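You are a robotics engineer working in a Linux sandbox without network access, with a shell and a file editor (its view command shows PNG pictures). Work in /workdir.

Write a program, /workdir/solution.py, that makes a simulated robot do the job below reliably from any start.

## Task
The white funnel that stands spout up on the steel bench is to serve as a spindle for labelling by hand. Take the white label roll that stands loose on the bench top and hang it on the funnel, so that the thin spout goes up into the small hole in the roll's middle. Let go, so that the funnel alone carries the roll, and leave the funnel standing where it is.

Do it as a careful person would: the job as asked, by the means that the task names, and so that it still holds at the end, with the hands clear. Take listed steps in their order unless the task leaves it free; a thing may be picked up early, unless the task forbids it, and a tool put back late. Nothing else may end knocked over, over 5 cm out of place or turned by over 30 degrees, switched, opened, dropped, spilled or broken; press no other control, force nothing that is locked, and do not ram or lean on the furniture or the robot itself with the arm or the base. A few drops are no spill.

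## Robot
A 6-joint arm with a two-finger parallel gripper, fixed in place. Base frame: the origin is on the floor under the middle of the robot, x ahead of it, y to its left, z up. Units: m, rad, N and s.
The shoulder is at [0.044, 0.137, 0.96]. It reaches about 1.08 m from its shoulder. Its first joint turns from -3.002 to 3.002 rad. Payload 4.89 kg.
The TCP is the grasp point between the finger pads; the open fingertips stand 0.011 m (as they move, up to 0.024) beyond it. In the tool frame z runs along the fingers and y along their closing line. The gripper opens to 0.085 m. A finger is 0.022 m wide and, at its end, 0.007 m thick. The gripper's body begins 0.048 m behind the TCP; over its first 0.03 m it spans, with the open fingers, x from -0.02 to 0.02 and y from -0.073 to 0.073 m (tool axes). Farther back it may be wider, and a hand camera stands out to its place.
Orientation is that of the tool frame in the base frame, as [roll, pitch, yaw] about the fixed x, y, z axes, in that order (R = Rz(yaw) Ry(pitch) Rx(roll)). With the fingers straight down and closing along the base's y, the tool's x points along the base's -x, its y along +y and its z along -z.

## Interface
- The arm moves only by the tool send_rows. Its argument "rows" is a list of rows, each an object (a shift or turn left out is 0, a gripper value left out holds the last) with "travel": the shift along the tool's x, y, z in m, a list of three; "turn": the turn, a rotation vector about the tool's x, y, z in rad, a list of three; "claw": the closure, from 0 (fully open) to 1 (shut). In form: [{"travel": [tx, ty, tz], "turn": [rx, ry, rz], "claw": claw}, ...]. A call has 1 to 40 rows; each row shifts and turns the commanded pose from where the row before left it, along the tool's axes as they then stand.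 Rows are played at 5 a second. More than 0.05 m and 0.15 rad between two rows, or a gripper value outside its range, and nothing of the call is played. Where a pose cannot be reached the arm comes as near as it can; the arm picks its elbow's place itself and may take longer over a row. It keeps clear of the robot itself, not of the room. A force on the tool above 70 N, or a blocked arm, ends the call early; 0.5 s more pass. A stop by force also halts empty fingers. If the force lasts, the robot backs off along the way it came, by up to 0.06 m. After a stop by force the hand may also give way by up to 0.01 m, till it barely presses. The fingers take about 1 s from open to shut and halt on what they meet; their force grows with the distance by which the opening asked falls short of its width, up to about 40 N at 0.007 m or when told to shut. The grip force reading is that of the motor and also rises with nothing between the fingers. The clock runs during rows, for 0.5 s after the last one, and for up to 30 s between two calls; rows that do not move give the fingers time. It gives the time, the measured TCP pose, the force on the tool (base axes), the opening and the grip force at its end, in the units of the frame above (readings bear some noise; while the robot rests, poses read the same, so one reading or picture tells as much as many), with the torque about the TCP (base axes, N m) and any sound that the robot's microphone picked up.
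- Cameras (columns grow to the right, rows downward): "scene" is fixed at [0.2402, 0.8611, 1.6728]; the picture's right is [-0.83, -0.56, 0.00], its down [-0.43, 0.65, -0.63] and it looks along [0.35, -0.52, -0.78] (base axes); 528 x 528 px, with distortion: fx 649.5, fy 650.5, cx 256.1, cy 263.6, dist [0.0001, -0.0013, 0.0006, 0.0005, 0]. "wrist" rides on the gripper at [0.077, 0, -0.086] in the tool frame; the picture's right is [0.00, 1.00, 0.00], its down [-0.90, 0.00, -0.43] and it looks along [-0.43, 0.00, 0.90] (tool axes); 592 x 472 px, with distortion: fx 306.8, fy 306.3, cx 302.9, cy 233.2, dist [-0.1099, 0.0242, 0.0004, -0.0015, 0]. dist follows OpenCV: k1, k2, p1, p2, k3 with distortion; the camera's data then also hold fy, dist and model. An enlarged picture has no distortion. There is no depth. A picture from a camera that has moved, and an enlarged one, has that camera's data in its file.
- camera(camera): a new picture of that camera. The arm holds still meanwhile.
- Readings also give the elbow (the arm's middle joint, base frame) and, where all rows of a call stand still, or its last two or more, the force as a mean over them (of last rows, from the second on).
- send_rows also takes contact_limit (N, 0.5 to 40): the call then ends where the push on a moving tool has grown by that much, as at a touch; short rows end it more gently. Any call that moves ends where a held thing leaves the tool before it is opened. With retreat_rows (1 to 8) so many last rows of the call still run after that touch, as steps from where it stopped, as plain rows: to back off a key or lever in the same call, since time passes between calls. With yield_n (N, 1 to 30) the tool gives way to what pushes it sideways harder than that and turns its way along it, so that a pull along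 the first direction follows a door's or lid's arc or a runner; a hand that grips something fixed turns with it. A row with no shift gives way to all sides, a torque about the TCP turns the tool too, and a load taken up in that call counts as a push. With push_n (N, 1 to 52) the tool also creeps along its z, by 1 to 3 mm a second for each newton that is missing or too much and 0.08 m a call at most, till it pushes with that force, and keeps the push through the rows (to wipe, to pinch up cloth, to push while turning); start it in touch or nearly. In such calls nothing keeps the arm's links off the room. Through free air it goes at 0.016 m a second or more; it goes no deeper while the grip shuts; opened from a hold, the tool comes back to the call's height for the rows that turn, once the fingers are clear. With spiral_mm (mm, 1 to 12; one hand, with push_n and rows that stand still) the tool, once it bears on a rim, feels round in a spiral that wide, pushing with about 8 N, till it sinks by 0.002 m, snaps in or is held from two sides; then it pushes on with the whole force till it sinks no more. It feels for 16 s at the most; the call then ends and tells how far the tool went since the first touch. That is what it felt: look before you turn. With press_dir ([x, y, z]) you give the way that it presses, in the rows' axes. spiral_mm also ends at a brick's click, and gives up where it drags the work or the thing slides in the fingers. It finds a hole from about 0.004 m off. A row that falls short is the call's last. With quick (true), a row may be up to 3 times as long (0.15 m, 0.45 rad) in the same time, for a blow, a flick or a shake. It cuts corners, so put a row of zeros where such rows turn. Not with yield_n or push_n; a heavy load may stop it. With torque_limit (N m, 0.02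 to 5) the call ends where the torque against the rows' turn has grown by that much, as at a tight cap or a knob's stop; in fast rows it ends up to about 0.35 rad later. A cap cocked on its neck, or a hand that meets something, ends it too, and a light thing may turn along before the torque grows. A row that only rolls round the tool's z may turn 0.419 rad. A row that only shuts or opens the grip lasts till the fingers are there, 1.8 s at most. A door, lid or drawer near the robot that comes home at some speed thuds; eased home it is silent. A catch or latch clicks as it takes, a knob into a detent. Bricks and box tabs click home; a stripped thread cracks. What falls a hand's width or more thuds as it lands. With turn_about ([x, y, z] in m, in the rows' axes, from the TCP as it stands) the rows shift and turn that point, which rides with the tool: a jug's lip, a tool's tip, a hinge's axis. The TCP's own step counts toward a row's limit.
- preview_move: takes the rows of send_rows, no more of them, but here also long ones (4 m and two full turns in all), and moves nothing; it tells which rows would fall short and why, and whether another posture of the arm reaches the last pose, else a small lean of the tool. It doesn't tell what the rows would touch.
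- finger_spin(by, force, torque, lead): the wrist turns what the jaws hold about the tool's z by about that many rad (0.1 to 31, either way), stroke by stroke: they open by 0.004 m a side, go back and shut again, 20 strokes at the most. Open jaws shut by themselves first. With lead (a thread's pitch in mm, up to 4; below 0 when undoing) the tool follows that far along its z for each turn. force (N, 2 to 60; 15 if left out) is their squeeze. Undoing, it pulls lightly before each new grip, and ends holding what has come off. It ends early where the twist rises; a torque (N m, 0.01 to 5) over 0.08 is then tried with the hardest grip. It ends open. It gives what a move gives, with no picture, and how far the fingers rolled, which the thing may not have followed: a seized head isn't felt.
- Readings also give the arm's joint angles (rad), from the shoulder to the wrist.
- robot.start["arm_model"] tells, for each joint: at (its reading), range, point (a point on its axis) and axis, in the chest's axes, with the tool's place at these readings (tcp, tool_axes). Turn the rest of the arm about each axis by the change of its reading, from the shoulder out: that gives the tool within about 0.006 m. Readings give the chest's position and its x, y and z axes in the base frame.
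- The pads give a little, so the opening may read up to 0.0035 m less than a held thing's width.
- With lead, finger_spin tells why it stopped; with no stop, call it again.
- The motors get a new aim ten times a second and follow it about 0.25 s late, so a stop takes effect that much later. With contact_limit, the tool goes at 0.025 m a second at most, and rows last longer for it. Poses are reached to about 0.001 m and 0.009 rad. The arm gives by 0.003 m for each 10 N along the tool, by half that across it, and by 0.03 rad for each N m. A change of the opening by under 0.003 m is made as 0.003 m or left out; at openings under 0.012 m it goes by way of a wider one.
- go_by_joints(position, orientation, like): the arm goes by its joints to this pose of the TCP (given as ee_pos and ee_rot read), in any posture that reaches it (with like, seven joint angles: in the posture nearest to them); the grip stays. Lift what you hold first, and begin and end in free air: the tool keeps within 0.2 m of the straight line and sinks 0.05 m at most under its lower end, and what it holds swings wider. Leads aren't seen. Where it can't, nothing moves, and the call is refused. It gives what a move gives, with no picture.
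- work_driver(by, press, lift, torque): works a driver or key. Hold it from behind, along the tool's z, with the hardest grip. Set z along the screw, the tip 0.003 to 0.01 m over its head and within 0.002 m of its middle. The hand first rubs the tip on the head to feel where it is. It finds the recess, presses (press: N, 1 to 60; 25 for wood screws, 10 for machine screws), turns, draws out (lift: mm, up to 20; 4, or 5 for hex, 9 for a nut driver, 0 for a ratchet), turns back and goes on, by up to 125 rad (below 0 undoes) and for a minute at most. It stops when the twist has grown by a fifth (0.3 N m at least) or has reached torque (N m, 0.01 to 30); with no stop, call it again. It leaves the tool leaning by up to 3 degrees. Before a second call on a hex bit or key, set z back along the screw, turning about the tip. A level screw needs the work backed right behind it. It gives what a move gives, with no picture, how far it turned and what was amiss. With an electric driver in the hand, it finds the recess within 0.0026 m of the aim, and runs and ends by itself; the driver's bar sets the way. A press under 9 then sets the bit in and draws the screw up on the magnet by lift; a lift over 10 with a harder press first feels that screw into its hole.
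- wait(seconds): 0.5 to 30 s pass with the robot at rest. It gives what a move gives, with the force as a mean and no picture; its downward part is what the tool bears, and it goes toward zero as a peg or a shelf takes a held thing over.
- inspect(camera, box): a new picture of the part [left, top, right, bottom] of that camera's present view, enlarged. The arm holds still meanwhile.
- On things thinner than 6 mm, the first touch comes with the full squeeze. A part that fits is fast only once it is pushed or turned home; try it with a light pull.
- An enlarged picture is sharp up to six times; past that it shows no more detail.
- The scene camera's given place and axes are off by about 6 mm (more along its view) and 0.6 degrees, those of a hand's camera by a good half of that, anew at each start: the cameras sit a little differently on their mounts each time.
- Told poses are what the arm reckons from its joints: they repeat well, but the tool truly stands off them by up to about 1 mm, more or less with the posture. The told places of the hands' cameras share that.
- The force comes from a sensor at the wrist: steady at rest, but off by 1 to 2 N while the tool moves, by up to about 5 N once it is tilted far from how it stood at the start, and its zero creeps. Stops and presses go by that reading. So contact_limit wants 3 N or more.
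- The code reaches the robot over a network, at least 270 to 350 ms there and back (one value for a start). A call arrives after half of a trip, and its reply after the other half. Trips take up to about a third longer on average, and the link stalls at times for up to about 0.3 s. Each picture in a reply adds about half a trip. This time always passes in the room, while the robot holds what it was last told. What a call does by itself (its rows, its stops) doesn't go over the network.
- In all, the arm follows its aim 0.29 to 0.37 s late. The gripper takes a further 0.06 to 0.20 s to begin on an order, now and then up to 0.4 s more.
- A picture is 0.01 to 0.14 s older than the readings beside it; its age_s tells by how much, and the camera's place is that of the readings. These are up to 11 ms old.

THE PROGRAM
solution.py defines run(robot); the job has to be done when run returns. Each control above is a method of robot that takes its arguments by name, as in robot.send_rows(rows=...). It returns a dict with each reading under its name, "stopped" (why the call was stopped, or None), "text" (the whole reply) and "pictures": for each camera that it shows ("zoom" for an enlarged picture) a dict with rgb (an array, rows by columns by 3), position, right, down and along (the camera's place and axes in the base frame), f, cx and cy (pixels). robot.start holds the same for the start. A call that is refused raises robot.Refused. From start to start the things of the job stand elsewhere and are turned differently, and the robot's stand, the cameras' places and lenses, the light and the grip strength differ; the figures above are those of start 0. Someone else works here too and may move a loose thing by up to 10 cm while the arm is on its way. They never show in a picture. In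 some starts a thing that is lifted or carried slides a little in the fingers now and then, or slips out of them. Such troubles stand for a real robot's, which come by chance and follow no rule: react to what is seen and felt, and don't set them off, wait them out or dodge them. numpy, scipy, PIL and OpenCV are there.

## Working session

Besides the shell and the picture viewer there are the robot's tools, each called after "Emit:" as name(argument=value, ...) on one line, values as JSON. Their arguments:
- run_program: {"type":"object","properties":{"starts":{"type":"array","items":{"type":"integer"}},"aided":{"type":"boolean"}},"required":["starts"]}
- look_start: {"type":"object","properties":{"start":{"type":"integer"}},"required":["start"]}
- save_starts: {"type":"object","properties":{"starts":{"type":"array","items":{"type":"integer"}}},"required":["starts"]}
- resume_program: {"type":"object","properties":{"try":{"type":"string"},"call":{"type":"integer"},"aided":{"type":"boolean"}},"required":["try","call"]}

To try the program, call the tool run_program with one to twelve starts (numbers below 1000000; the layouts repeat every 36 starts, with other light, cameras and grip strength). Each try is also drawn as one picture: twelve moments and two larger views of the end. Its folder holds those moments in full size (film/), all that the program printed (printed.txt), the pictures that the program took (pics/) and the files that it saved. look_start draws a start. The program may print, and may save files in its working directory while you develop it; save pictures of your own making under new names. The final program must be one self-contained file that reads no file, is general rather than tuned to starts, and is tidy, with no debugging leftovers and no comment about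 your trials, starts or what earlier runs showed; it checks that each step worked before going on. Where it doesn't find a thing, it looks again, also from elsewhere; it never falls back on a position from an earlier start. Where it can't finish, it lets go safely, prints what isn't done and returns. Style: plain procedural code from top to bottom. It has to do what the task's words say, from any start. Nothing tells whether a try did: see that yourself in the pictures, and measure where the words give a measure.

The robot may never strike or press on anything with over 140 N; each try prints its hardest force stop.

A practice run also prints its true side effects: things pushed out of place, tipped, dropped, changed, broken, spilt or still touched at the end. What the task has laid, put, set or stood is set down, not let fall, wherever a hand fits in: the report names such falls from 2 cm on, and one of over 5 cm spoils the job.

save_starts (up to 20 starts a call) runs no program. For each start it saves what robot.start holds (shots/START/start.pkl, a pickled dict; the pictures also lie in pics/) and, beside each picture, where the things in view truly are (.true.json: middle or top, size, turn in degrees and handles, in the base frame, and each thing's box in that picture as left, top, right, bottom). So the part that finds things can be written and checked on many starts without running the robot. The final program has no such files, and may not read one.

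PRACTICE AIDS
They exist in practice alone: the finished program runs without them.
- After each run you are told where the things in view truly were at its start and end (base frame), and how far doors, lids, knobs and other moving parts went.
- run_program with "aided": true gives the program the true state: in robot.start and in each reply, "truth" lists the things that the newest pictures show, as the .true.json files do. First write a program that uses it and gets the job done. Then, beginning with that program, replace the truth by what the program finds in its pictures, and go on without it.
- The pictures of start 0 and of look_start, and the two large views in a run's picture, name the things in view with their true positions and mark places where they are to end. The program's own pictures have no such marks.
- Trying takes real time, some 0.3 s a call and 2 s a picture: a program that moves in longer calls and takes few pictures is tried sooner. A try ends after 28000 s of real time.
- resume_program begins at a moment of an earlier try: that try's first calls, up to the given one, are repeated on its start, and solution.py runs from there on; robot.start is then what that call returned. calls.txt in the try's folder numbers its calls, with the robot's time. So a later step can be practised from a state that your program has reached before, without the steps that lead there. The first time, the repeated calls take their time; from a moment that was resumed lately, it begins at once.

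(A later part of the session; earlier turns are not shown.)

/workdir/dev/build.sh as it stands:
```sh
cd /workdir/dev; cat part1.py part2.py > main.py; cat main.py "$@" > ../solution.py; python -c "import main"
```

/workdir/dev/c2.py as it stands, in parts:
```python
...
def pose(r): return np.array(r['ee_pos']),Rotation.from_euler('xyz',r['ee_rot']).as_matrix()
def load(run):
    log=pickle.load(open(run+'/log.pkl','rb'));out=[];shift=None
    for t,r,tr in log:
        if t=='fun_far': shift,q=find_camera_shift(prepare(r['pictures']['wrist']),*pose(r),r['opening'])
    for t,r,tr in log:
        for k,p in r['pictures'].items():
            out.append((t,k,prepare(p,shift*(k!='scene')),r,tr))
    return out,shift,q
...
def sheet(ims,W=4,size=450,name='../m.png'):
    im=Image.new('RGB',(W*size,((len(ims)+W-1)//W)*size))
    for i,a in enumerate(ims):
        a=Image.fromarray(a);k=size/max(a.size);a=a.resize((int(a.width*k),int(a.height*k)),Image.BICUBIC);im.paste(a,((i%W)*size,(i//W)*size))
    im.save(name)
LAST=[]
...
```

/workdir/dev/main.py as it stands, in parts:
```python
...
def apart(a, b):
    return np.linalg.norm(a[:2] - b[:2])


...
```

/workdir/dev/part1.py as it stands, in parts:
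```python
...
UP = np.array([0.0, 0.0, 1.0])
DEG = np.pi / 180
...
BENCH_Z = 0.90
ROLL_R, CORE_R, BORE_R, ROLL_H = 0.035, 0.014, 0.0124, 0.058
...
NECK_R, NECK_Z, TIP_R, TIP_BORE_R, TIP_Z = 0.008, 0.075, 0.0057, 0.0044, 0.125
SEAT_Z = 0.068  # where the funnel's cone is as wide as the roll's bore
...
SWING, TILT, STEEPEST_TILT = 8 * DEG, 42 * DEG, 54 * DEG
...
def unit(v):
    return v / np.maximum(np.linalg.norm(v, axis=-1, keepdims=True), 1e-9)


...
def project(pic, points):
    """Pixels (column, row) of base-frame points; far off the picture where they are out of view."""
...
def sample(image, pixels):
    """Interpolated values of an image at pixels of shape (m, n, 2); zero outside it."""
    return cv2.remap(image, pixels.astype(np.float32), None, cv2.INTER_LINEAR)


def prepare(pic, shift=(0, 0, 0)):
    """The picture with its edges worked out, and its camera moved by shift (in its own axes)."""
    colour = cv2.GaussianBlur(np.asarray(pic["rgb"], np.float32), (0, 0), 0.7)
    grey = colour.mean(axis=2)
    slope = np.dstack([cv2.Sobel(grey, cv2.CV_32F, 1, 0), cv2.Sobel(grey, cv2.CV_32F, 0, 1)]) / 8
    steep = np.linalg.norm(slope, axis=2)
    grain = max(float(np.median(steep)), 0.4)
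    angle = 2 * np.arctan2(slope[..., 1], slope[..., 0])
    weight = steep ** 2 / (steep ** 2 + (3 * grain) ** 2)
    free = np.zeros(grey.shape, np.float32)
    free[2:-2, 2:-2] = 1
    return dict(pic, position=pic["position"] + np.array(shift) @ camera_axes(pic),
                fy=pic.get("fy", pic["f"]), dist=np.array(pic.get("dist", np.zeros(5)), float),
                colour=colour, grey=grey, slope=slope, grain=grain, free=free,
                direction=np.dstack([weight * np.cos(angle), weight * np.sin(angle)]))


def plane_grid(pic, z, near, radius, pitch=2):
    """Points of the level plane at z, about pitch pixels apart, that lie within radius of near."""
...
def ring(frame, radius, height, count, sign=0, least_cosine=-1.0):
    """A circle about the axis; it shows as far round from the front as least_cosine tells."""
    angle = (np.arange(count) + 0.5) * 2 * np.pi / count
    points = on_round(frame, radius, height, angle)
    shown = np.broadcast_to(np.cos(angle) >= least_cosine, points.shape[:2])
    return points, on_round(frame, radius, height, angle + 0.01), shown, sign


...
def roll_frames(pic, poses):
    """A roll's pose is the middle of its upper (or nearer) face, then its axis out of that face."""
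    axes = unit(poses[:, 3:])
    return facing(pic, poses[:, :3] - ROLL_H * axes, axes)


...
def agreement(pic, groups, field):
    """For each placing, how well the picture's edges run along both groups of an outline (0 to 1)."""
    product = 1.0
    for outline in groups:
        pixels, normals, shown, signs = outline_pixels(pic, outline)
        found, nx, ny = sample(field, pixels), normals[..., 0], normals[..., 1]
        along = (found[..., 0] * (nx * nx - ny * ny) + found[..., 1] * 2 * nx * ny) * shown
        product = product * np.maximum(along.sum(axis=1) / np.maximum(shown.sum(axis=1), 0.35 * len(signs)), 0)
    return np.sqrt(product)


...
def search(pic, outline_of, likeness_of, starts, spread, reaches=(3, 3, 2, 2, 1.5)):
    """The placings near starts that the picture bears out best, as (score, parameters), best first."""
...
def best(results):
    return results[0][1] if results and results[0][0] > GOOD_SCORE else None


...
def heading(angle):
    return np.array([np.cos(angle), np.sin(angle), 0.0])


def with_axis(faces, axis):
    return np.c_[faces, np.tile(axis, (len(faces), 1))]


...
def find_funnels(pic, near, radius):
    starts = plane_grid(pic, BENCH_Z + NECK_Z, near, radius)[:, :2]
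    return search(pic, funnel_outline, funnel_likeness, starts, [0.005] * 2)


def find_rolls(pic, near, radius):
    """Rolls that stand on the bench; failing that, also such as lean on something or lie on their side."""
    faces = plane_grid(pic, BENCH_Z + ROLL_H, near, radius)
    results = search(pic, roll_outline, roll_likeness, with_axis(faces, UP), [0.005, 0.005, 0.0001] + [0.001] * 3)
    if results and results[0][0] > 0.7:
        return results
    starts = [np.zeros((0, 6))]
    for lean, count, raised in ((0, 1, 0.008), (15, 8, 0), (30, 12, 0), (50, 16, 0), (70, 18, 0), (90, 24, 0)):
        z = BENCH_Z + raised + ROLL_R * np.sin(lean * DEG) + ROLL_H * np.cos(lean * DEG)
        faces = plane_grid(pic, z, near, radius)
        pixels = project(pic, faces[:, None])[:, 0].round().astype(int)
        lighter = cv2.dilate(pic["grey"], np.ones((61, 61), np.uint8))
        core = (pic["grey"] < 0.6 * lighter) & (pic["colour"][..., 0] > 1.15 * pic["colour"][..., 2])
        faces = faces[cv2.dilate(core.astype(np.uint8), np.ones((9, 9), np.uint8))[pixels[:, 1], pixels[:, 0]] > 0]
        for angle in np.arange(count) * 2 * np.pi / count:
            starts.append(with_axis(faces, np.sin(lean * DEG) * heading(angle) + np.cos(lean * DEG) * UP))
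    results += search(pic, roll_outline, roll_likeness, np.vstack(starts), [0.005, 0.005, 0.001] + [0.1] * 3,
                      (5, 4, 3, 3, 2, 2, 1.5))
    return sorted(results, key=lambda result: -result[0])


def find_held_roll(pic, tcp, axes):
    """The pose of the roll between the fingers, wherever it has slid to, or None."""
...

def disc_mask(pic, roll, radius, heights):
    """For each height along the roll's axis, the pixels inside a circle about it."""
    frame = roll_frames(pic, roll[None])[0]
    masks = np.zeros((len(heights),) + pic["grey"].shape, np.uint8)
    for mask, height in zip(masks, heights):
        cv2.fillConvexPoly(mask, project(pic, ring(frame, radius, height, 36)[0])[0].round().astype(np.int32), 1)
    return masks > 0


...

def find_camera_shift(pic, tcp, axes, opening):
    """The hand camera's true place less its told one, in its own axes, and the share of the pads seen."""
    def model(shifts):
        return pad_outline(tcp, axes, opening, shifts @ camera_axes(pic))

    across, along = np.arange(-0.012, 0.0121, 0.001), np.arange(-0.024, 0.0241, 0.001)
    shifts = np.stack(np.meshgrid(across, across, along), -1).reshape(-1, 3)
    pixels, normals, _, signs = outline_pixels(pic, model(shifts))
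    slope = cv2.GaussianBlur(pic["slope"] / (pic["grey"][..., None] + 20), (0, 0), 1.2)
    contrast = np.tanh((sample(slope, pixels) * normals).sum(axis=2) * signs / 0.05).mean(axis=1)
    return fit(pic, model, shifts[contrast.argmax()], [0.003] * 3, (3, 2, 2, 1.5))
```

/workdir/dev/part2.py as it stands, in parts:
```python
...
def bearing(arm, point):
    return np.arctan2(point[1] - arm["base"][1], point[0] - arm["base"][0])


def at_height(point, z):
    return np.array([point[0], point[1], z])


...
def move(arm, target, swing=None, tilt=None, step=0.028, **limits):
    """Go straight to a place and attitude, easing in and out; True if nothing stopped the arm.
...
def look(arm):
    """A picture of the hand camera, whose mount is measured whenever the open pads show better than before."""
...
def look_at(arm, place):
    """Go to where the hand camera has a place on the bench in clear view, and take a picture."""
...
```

View /workdir/dev/v.png

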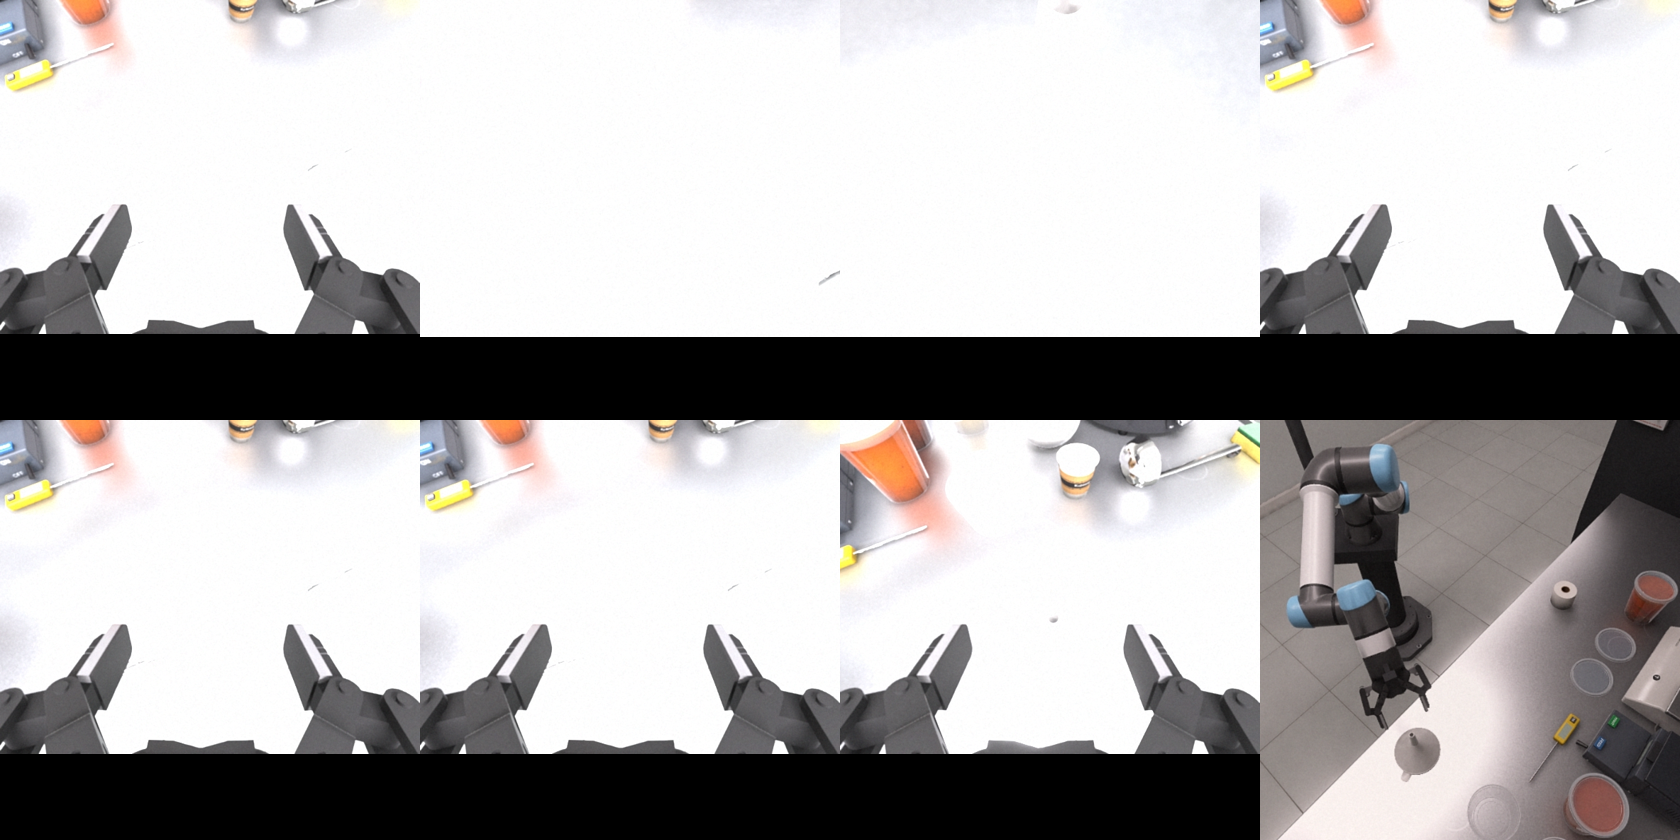

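Emit:
save_starts(starts=[200,201,202,203,204,205,206,207,208,209,210,211,212,213,214,215,216,217,218,219])

```text
shots/200: start.pkl, pics/000_scene.true.json, pics/000_wrist.true.json
shots/201: start.pkl, pics/000_scene.true.json, pics/000_wrist.true.json
shots/202: start.pkl, pics/000_scene.true.json, pics/000_wrist.true.json
shots/203: start.pkl, pics/000_scene.true.json, pics/000_wrist.true.json
shots/204: start.pkl, pics/000_scene.true.json, pics/000_wrist.true.json
shots/205: start.pkl, pics/000_scene.true.json, pics/000_wrist.true.json
shots/206: start.pkl, pics/000_scene.true.json, pics/000_wrist.true.json
shots/207: start.pkl, pics/000_scene.true.json, pics/000_wrist.true.json
shots/208: start.pkl, pics/000_scene.true.json, pics/000_wrist.true.json
shots/209: start.pkl, pics/000_scene.true.json, pics/000_wrist.true.json
shots/210: start.pkl, pics/000_scene.true.json, pics/000_wrist.true.json
shots/211: start.pkl, pics/000_scene.true.json, pics/000_wrist.true.json
shots/212: start.pkl, pics/000_scene.true.json, pics/000_wrist.true.json
shots/213: start.pkl, pics/000_scene.true.json, pics/000_wrist.true.json
shots/214: start.pkl, pics/000_scene.true.json, pics/000_wrist.true.json
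shots/215: start.pkl, pics/000_scene.true.json, pics/000_wrist.true.json
shots/216: start.pkl, pics/000_scene.true.json, pics/000_wrist.true.json
shots/217: start.pkl, pics/000_scene.true.json, pics/000_wrist.true.json
shots/218: start.pkl, pics/000_scene.true.json, pics/000_wrist.true.json
shots/219: start.pkl, pics/000_scene.true.json, pics/000_wrist.true.json
```

Emit:
save_starts(starts=[220,221,222,223,224,225,226,227,228,229,230,231,232,233,234,235,236,237,238,239])

```text
shots/220: start.pkl, pics/000_scene.true.json, pics/000_wrist.true.json
shots/221: start.pkl, pics/000_scene.true.json, pics/000_wrist.true.json
shots/222: start.pkl, pics/000_scene.true.json, pics/000_wrist.true.json
shots/223: start.pkl, pics/000_scene.true.json, pics/000_wrist.true.json
shots/224: start.pkl, pics/000_scene.true.json, pics/000_wrist.true.json
shots/225: start.pkl, pics/000_scene.true.json, pics/000_wrist.true.json
shots/226: start.pkl, pics/000_scene.true.json, pics/000_wrist.true.json
shots/227: start.pkl, pics/000_scene.true.json, pics/000_wrist.true.json
shots/228: start.pkl, pics/000_scene.true.json, pics/000_wrist.true.json
shots/229: start.pkl, pics/000_scene.true.json, pics/000_wrist.true.json
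shots/230: start.pkl, pics/000_scene.true.json, pics/000_wrist.true.json
shots/231: start.pkl, pics/000_scene.true.json, pics/000_wrist.true.json
shots/232: start.pkl, pics/000_scene.true.json, pics/000_wrist.true.json
shots/233: start.pkl, pics/000_scene.true.json, pics/000_wrist.true.json
shots/234: start.pkl, pics/000_scene.true.json, pics/000_wrist.true.json
shots/235: start.pkl, pics/000_scene.true.json, pics/000_wrist.true.json
shots/236: start.pkl, pics/000_scene.true.json, pics/000_wrist.true.json
shots/237: start.pkl, pics/000_scene.true.json, pics/000_wrist.true.json
shots/238: start.pkl, pics/000_scene.true.json, pics/000_wrist.true.json
shots/239: start.pkl, pics/000_scene.true.json, pics/000_wrist.true.json
```

Emit:
save_starts(starts=[240,241,242,243,244,245,246,247,248,249,250,251,252,253,254,255,256,257,258,259])

```text
shots/240: start.pkl, pics/000_scene.true.json, pics/000_wrist.true.json
shots/241: start.pkl, pics/000_scene.true.json, pics/000_wrist.true.json
shots/242: start.pkl, pics/000_scene.true.json, pics/000_wrist.true.json
shots/243: start.pkl, pics/000_scene.true.json, pics/000_wrist.true.json
shots/244: start.pkl, pics/000_scene.true.json, pics/000_wrist.true.json
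shots/245: start.pkl, pics/000_scene.true.json, pics/000_wrist.true.json
shots/246: start.pkl, pics/000_scene.true.json, pics/000_wrist.true.json
shots/247: start.pkl, pics/000_scene.true.json, pics/000_wrist.true.json
shots/248: start.pkl, pics/000_scene.true.json, pics/000_wrist.true.json
shots/249: start.pkl, pics/000_scene.true.json, pics/000_wrist.true.json
shots/250: start.pkl, pics/000_scene.true.json, pics/000_wrist.true.json
shots/251: start.pkl, pics/000_scene.true.json, pics/000_wrist.true.json
shots/252: start.pkl, pics/000_scene.true.json, pics/000_wrist.true.json
shots/253: start.pkl, pics/000_scene.true.json, pics/000_wrist.true.json
shots/254: start.pkl, pics/000_scene.true.json, pics/000_wrist.true.json
shots/255: start.pkl, pics/000_scene.true.json, pics/000_wrist.true.json
shots/256: start.pkl, pics/000_scene.true.json, pics/000_wrist.true.json
shots/257: start.pkl, pics/000_scene.true.json, pics/000_wrist.true.json
shots/258: start.pkl, pics/000_scene.true.json, pics/000_wrist.true.json
shots/259: start.pkl, pics/000_scene.true.json, pics/000_wrist.true.json
```

Emit:
save_starts(starts=[260,261,262,263,264,265,266,267,268,269,270,271,272,273,274,275,276,277,278,279])

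```text
shots/260: start.pkl, pics/000_scene.true.json, pics/000_wrist.true.json
shots/261: start.pkl, pics/000_scene.true.json, pics/000_wrist.true.json
shots/262: start.pkl, pics/000_scene.true.json, pics/000_wrist.true.json
shots/263: start.pkl, pics/000_scene.true.json, pics/000_wrist.true.json
shots/264: start.pkl, pics/000_scene.true.json, pics/000_wrist.true.json
shots/265: start.pkl, pics/000_scene.true.json, pics/000_wrist.true.json
shots/266: start.pkl, pics/000_scene.true.json, pics/000_wrist.true.json
shots/267: start.pkl, pics/000_scene.true.json, pics/000_wrist.true.json
shots/268: start.pkl, pics/000_scene.true.json, pics/000_wrist.true.json
shots/269: start.pkl, pics/000_scene.true.json, pics/000_wrist.true.json
shots/270: start.pkl, pics/000_scene.true.json, pics/000_wrist.true.json
shots/271: start.pkl, pics/000_scene.true.json, pics/000_wrist.true.json
shots/272: start.pkl, pics/000_scene.true.json, pics/000_wrist.true.json
shots/273: start.pkl, pics/000_scene.true.json, pics/000_wrist.true.json
shots/274: start.pkl, pics/000_scene.true.json, pics/000_wrist.true.json
shots/275: start.pkl, pics/000_scene.true.json, pics/000_wrist.true.json
shots/276: start.pkl, pics/000_scene.true.json, pics/000_wrist.true.json
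shots/277: start.pkl, pics/000_scene.true.json, pics/000_wrist.true.json
shots/278: start.pkl, pics/000_scene.true.json, pics/000_wrist.true.json
shots/279: start.pkl, pics/000_scene.true.json, pics/000_wrist.true.json
```

Emit:
save_starts(starts=[280,281,282,283,284,285,286,287,288,289,290,291,292,293,294,295,296,297,298,299])

```text
shots/280: start.pkl, pics/000_scene.true.json, pics/000_wrist.true.json
shots/281: start.pkl, pics/000_scene.true.json, pics/000_wrist.true.json
shots/282: start.pkl, pics/000_scene.true.json, pics/000_wrist.true.json
shots/283: start.pkl, pics/000_scene.true.json, pics/000_wrist.true.json
shots/284: start.pkl, pics/000_scene.true.json, pics/000_wrist.true.json
shots/285: start.pkl, pics/000_scene.true.json, pics/000_wrist.true.json
shots/286: start.pkl, pics/000_scene.true.json, pics/000_wrist.true.json
shots/287: start.pkl, pics/000_scene.true.json, pics/000_wrist.true.json
shots/288: start.pkl, pics/000_scene.true.json, pics/000_wrist.true.json
shots/289: start.pkl, pics/000_scene.true.json, pics/000_wrist.true.json
shots/290: start.pkl, pics/000_scene.true.json, pics/000_wrist.true.json
shots/291: start.pkl, pics/000_scene.true.json, pics/000_wrist.true.json
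shots/292: start.pkl, pics/000_scene.true.json, pics/000_wrist.true.json
shots/293: start.pkl, pics/000_scene.true.json, pics/000_wrist.true.json
shots/294: start.pkl, pics/000_scene.true.json, pics/000_wrist.true.json
shots/295: start.pkl, pics/000_scene.true.json, pics/000_wrist.true.json
shots/296: start.pkl, pics/000_scene.true.json, pics/000_wrist.true.json
shots/297: start.pkl, pics/000_scene.true.json, pics/000_wrist.true.json
shots/298: start.pkl, pics/000_scene.true.json, pics/000_wrist.true.json
shots/299: start.pkl, pics/000_scene.true.json, pics/000_wrist.true.json
```

```bash
cd /workdir/dev; cat t4.py; python -c "
import pickle,numpy as np,os
R=[]
for s in sorted(map(int,os.listdir('../shots'))):
    S=pickle.load(open(f'../shots/{s}/start.pkl','rb'));w=S['pictures']['wrist']['rgb'].mean(2);c=S['pictures']['scene']['rgb'].mean(2)
    R.append((s,round(w.mean()),round((w>248).mean()*100),round(c.mean()),round((c>248).mean()*100)))
R=np.array(R);print(len(R))
for k,n in ((1,'wmean'),(2,'wsat'),(3,'smean'),(4,'ssat')):
    o=np.argsort(R[:,k]);print(n,R[o[:5]][:,[0,k]].tolist(),R[o[-8:]][:,[0,k]].tolist())
"
```

```text
from c2 import *
R=[];Q=[]
for s in sorted(int(s) for s in os.listdir('../shots')):
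    d=pickle.load(open(f'../shots/{s}/start.pkl','rb'));pic=prepare(d['pictures']['scene'])
    t={x['name']:x for x in json.load(open(f'../shots/{s}/pics/000_scene.true.json'))['things']}
    o=[s]
    for fn,g in((find_rolls,np.array(t['label roll']['centre'])),(find_funnels,funnel_true(t['funnel']))):
        t0=time.time();F=fn(pic,np.zeros(3),1.3)
        e=[np.linalg.norm(f[1][:2]-g[:2]) for f in F]
        o+=[max([f[0] for f,x in zip(F,e) if x<.05]+[0]),max([f[0] for f,x in zip(F,e) if x>=.05]+[0]),time.time()-t0]
    R.append(o)
R=np.array(R);np.set_printoptions(suppress=True,precision=2,linewidth=200)
print(R[np.argsort(R[:,1]-R[:,2])[:4]]);print(R[np.argsort(R[:,4]-R[:,5])[:8]]);print(R.min(0),R.max(0))
160
wmean [[130, 87], [239, 93], [241, 99], [286, 102], [238, 103]] [[244, 149], [270, 153], [39, 155], [265, 158], [40, 161], [224, 164], [277, 173], [22, 205]]
wsat [[1, 0], [2, 0], [5, 0], [8, 0], [14, 0]] [[277, 3], [287, 3], [285, 3], [270, 3], [294, 3], [30, 4], [224, 6], [22, 55]]
smean [[229, 86], [288, 96], [210, 99], [72, 100], [292, 101]] [[29, 168], [248, 168], [8, 171], [37, 172], [220, 173], [277, 180], [290, 183], [3, 186]]
ssat [[0, 0], [1, 0], [2, 0], [5, 0], [13, 0]] [[264, 16], [254, 16], [221, 17], [285, 20], [295, 20], [12, 24], [207, 24], [3, 27]]
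```

```bash
cd /workdir/dev; nproc; time python t4.py
```

```text
2
[[  8.     0.73   0.3    1.04   0.75   0.     1.26]
 [  3.     0.76   0.32   0.28   0.71   0.48   1.33]
 [291.     0.82   0.37   0.24   0.46   0.34   1.24]
 [238.     0.56   0.08   0.79   0.77   0.27   0.84]]
[[ 45.     0.92   0.13   0.24   0.55   0.5    1.15]
 [293.     0.91   0.12   0.27   0.58   0.47   1.21]
 [291.     0.82   0.37   0.24   0.46   0.34   1.24]
 [230.     0.92   0.1    0.28   0.62   0.45   1.39]
 [207.     0.89   0.15   0.3    0.7    0.53   1.37]
 [ 37.     0.91   0.17   0.26   0.58   0.41   1.3 ]
 [242.     0.91   0.12   0.27   0.6    0.39   1.24]
 [273.     0.94   0.15   0.25   0.59   0.36   1.15]]
[0.   0.56 0.   0.17 0.46 0.   0.76] [299.     0.95   0.37   1.04   0.86   0.56   1.46]
real	3m53.722s
user	3m44.058s
sys	0m12.530s
```

```bash
cd /workdir/dev; cp part1.py part1_v1.py; cp part2.py part2_v1.py; python - <<'EOF'
s=open('part1.py').read()
s=s.replace('''    free[2:-2, 2:-2] = 1
    return dict(''','''    free[2:-2, 2:-2] = 1
    glare = cv2.erode((grey > 240).astype(np.float32), np.ones((3, 3), np.uint8)) * (1 - weight)
    return dict(''')
s=s.replace("grain=grain, free=free,","grain=grain, free=free, glare=glare,")
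s=s.replace('''    """For each placing, how well the picture's edges run along both groups of an outline (0 to 1)."""
    product = 1.0
    for outline in groups:
''','''    """For each placing, how well the picture's edges run along both groups of an outline (0 to 1).

    The first group, a white thing's outer edge, has the benefit of the doubt where glare hides it."""
    product = 1.0
    for outline, doubt in zip(groups, (0.7, 0.0)):
''')
s=s.replace('''        along = (found[..., 0] * (nx * nx - ny * ny) + found[..., 1] * 2 * nx * ny) * shown
''','''        along = found[..., 0] * (nx * nx - ny * ny) + found[..., 1] * 2 * nx * ny
        along = (along + doubt * sample(pic["glare"], pixels)) * shown
''')
open('part1.py','w').write(s)
EOF
cat > x_glare.py <<'EOF'
_locate = locate
def locate(arm, find, last):
    if find is find_funnels:
        t=[x for x in arm['robot'].camera(camera='scene')['truth'] if x['name']=='funnel'][0]
        f=np.array(t['centre'][:2])-0.01*heading(t['yaw']*DEG)[:2]
        look_at(arm,f)
        for d,z,tilt in ((0.05,1.08,42),(0.0,1.07,46),(0.02,1.06,46)):
            move(arm,at_height(f,z)-d*heading(bearing(arm,f)),SWING,tilt*DEG); look(arm)
        return f
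    return _locate(arm,find,last)
ATTEMPTS=1
EOF
sh build.sh wrap.py x_glare.py
```

```text
(no output)
```

Emit:
run_program(starts=[22], aided=true)

```text
start 22: the program ran to its end; ended at 45 s after 20 calls; force stops 0; side effects: none; picture: runs/016_start22/film.png
truly, at the start (base frame, m): label roll middle [0.554, 0.696, 0.929], turned 16.0 degrees; funnel middle [1.007, 0.224, 0.962], turned -26.0 degrees
truly, at the end (base frame, m): label roll middle [0.554, 0.696, 0.929], turned 16.0 degrees; funnel middle [1.007, 0.224, 0.962], turned -26.0 degrees; tub lid middle [0.622, 0.927, 1.03], turned -35.0 degrees; minestrone tub middle [0.622, 0.927, 0.966], turned -35.0 degrees; tub lid middle [0.732, 0.817, 0.904], turned -45.0 degrees; tub lid middle [0.831, 0.718, 0.904], turned -45.0 degrees; microwave power dial middle [0.618, 1.066, 1.094], turned to 180.0 degrees (shut 0.0, open 180.0); shop scale tare button middle [0.874, 0.861, 0.964], slid to -0.0 (shut 0.0, open 0.002); microwave timer dial middle [0.618, 1.066, 0.997], turned to 0.0 degrees (shut 0.0, open 300.0); thermometer key middle [0.955, 0.63, 0.919], slid to -0.0 (shut 0.0, open 0.002); print key middle [0.978, 0.717, 0.954], slid to -0.0 (shut 0.0, open 0.002)
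truly, parts that move: thermometer key slides from 0 (shut) to 2 (open) mm: -0 at the start, -0 to -0 on the way, -0 at the end; printer switch turns from -24 (shut) to 24 (open) degrees: -24 at the start, -24 to -24 on the way, -24 at the end; shop scale tare button slides from 0 (shut) to 2 (open) mm: -0 at the start, -0 to -0 on the way, -0 at the end; print key slides from 0 (shut) to 2 (open) mm: -0 at the start, -0 to -0 on the way, -0 at the end; top bench drawer unit drawer slides from 0 (shut) to 635 (open) mm: 0 at the start, 0 to 0 on the way, 0 at the end; microwave timer dial turns from 0 (shut) to 300 (open) degrees: 0 at the start, 0 to 0 on the way, 0 at the end; microwave power dial turns from 0 (shut) to 180 (open) degrees: 180 at the start, 180 to 180 on the way, 180 at the end
The roll is not in the hand; looking for it again.
Not done: the roll is not seen to hang on the funnel; every attempt to take and seat the roll failed.
```

```bash
cd /workdir/dev; cut -c1-130 ../runs/016_start22/lines.txt | grep -v send_rows; python -c "
import pickle,numpy as np,cv2
from c2 import sheet
P=pickle.load(open('../runs/016_start22/pics.pkl','rb'))
sheet([p[1]['rgb'][60:400,130:470] for p in P if p[0]=='wrist'],3,400,'v.png')
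"
```

```text
pic0 {'camera': 'scene'} [('l', [0.554, 0.696, 0.929], 0), ('f', [1.007, 0.224, 0.962], 0)]
pic1 {'camera': 'wrist'} [('l', [0.554, 0.696, 0.929], 0), ('f', [1.007, 0.224, 0.962], 0)]
   find_camera_shift -> ([0.0045, -0.0006, 0.0044], 0.703)
pic2 {'camera': 'wrist'} [('l', [0.554, 0.696, 0.929], 0), ('f', [1.007, 0.224, 0.962], 0)]
   find_camera_shift -> ([0.0041, -0.0003, 0.0042], 0.828)
pic3 {'camera': 'wrist'} [('l', [0.554, 0.696, 0.929], 0), ('f', [1.007, 0.224, 0.962], 0)]
   find_camera_shift -> ([0.0045, -0.0012, 0.0036], 0.953)
pic4 {'camera': 'wrist'} [('l', [0.554, 0.696, 0.929], 0), ('f', [1.007, 0.224, 0.962], 0)]
pic5 {'camera': 'scene'} [('l', [0.554, 0.696, 0.929], 0), ('f', [1.007, 0.224, 0.962], 0)]
pic6 {'camera': 'wrist'} [('l', [0.554, 0.696, 0.929], 0), ('f', [1.007, 0.224, 0.962], 0)]
   best ((0.716, [0.5555, 0.6999, 0.9528, -0.4642, -0.8389, 0.2719]))[0.71, 0.68]
   plan_grasp -> ([0.5658, 0.7185, 0.9488], 3.249, -0.352)
pic7 {'camera': 'wrist'} [('l', [0.554, 0.696, 0.929], 0), ('f', [1.007, 0.224, 0.962], 0)]
   best ((0.720, [0.5522, 0.6965, 0.958, -0.0, -0.0, 1.0]))[0.54, 0.16]
   pick_up -> False
```

View /workdir/dev/v.png

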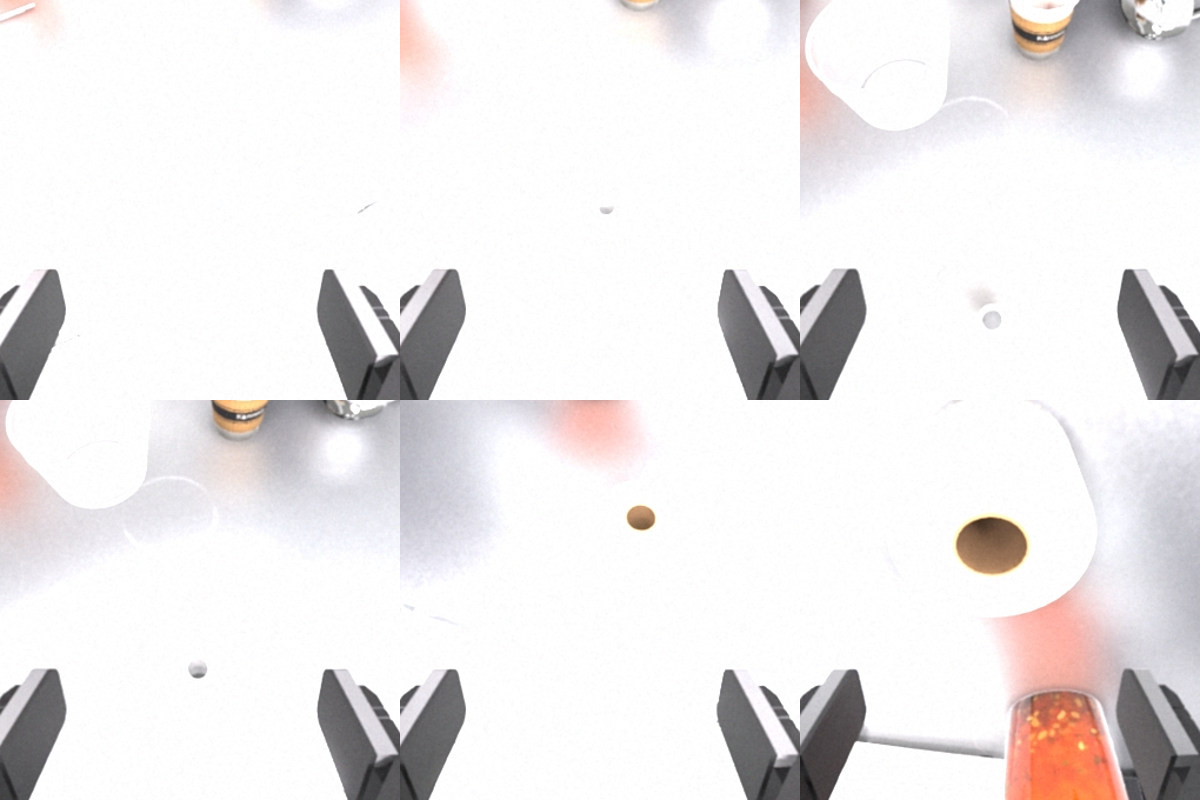

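```bash
cd /workdir/dev; python - <<'EOF'
s=open('part1.py').read()
s=s.replace("if results and results[0][0] > 0.7:","if results and results[0][0] > 0.6:")
a=s.index("def disc_mask("); b=s.index("def find_camera_shift(")
s=s[:a]+'''def find_tips(pic, near, radius):
    """Places of the funnel, going by the tip of its spout alone."""
    starts = plane_grid(pic, BENCH_Z + TIP_Z, near, radius, 1)[:, :2]
    return search(pic, tip_outline, lambda _, places: np.ones(len(places)), starts, [0.001] * 2, (2, 1.5, 1, 1))


def area_within(pic, corners):
    """The pixels inside a polygon of base-frame points."""
    mask = np.zeros(pic["grey"].shape, np.uint8)
    return cv2.fillPoly(mask, [project(pic, corners).round().astype(np.int32)], 1) > 0


def roll_disc(pic, roll, radius, height):
    return area_within(pic, ring(roll_frames(pic, roll[None])[0], radius, height, 36)[0][0])


def find_tip_in_bore(pic, roll):
    """The funnel's place from the tip of its spout, seen in or through the roll's bore, or None."""
    axis = unit(roll[3:])
    depth = np.clip((roll[2] - BENCH_Z - TIP_Z) / axis[2], 0, ROLL_H)
    window = roll_disc(pic, roll, BORE_R - 0.0005, ROLL_H) & roll_disc(pic, roll, BORE_R - 0.0005, ROLL_H - depth)
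    return best(find_tips(dict(pic, free=pic["free"] * window), roll[:3] - depth * axis, 0.016))


def find_funnel_past_hand(pic, roll, tcp, axes, near):
    """The funnel's place from what the fingers and the roll between them leave in view of it, or None."""
    half = np.array([[0.013, 0.045, 0.013], [0.013, 0.05, -0.015], [0.013, 0.075, -0.03], [-0.015, 0.075, -0.06]])
    hidden = area_within(pic, tcp + np.vstack([half, half[::-1] * [1, -1, 1]]) @ axes.T)
    hidden |= roll_disc(pic, roll, ROLL_R + 0.001, ROLL_H)
    return best(find_funnels(dict(pic, free=pic["free"] * ~hidden), near, 0.15))


def hangs_on_funnel(pic, funnel):
    """Whether the picture shows the roll at the height of its seat, with the spout's tip in its bore."""
    seated = BENCH_Z + SEAT_Z + ROLL_H
    starts = with_axis(plane_grid(pic, seated, funnel, 0.05), UP)
    roll = best(search(pic, roll_outline, roll_likeness, starts, [0.004] * 3 + [0.08] * 3, (5, 4, 3, 3, 2, 2, 1.5)))
    return roll is not None and abs(roll[2] - seated) < 0.015 and find_tip_in_bore(pic, roll) is not None


'''+s[b:]
open('part1.py','w').write(s)
EOF
sh build.sh; cat > t6.py <<'EOF'
from c2 import *
ims=[]
for r in sorted(glob.glob('../runs/00[78]_*')):
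    P=pickle.load(open(r+'/pics.pkl','rb'));sh=None
    for k,p,rd,tr in P:
        if k!='wrist': continue
        tcp,ax=pose(rd)
        if sh is None: sh,_=find_camera_shift(prepare(p),tcp,ax,rd['opening'])
        f=[t for t in tr if t[0]=='f']
        if rd['opening']<0.08 and f and apart(tcp,np.array(f[0][1]))>0.05:
            pic=prepare(p,sh);roll=find_held_roll(pic,tcp,ax)
            g=find_funnel_past_hand(pic,roll,tcp,ax,np.array(f[0][1]))
            print(r[8:],LAST[-1],None if g is None else round(apart(g,np.array(f[0][1])),4))
            half = np.array([[0.013, 0.045, 0.013], [0.013, 0.05, -0.015], [0.013, 0.075, -0.03], [-0.015, 0.075, -0.06]])
            hid = area_within(pic, tcp + np.vstack([half, half[::-1] * [1, -1, 1]]) @ ax.T)|roll_disc(pic, roll, ROLL_R + 0.001, ROLL_H)
            im=p['rgb'].copy();im[hid,0]=200;ims.append(im)
sheet(ims[:6],3,450,'v.png')
EOF
python t6.py
```

```text
007_start0 0.03 None
007_start1 0.15 None
007_start14 0.24 None
007_start7 0.21 None
008_start10 0.65 0.0098
008_start11 0.5 None
008_start13 0.11 None
008_start2 0.56 0.0093
008_start25 0.13 None
008_start27 0.15 None
008_start35 0.17 None
008_start5 0.65 0.0091
008_start6 0.56 0.0116
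008_start8 0.64 0.0113
008_start9 0.18 None
```

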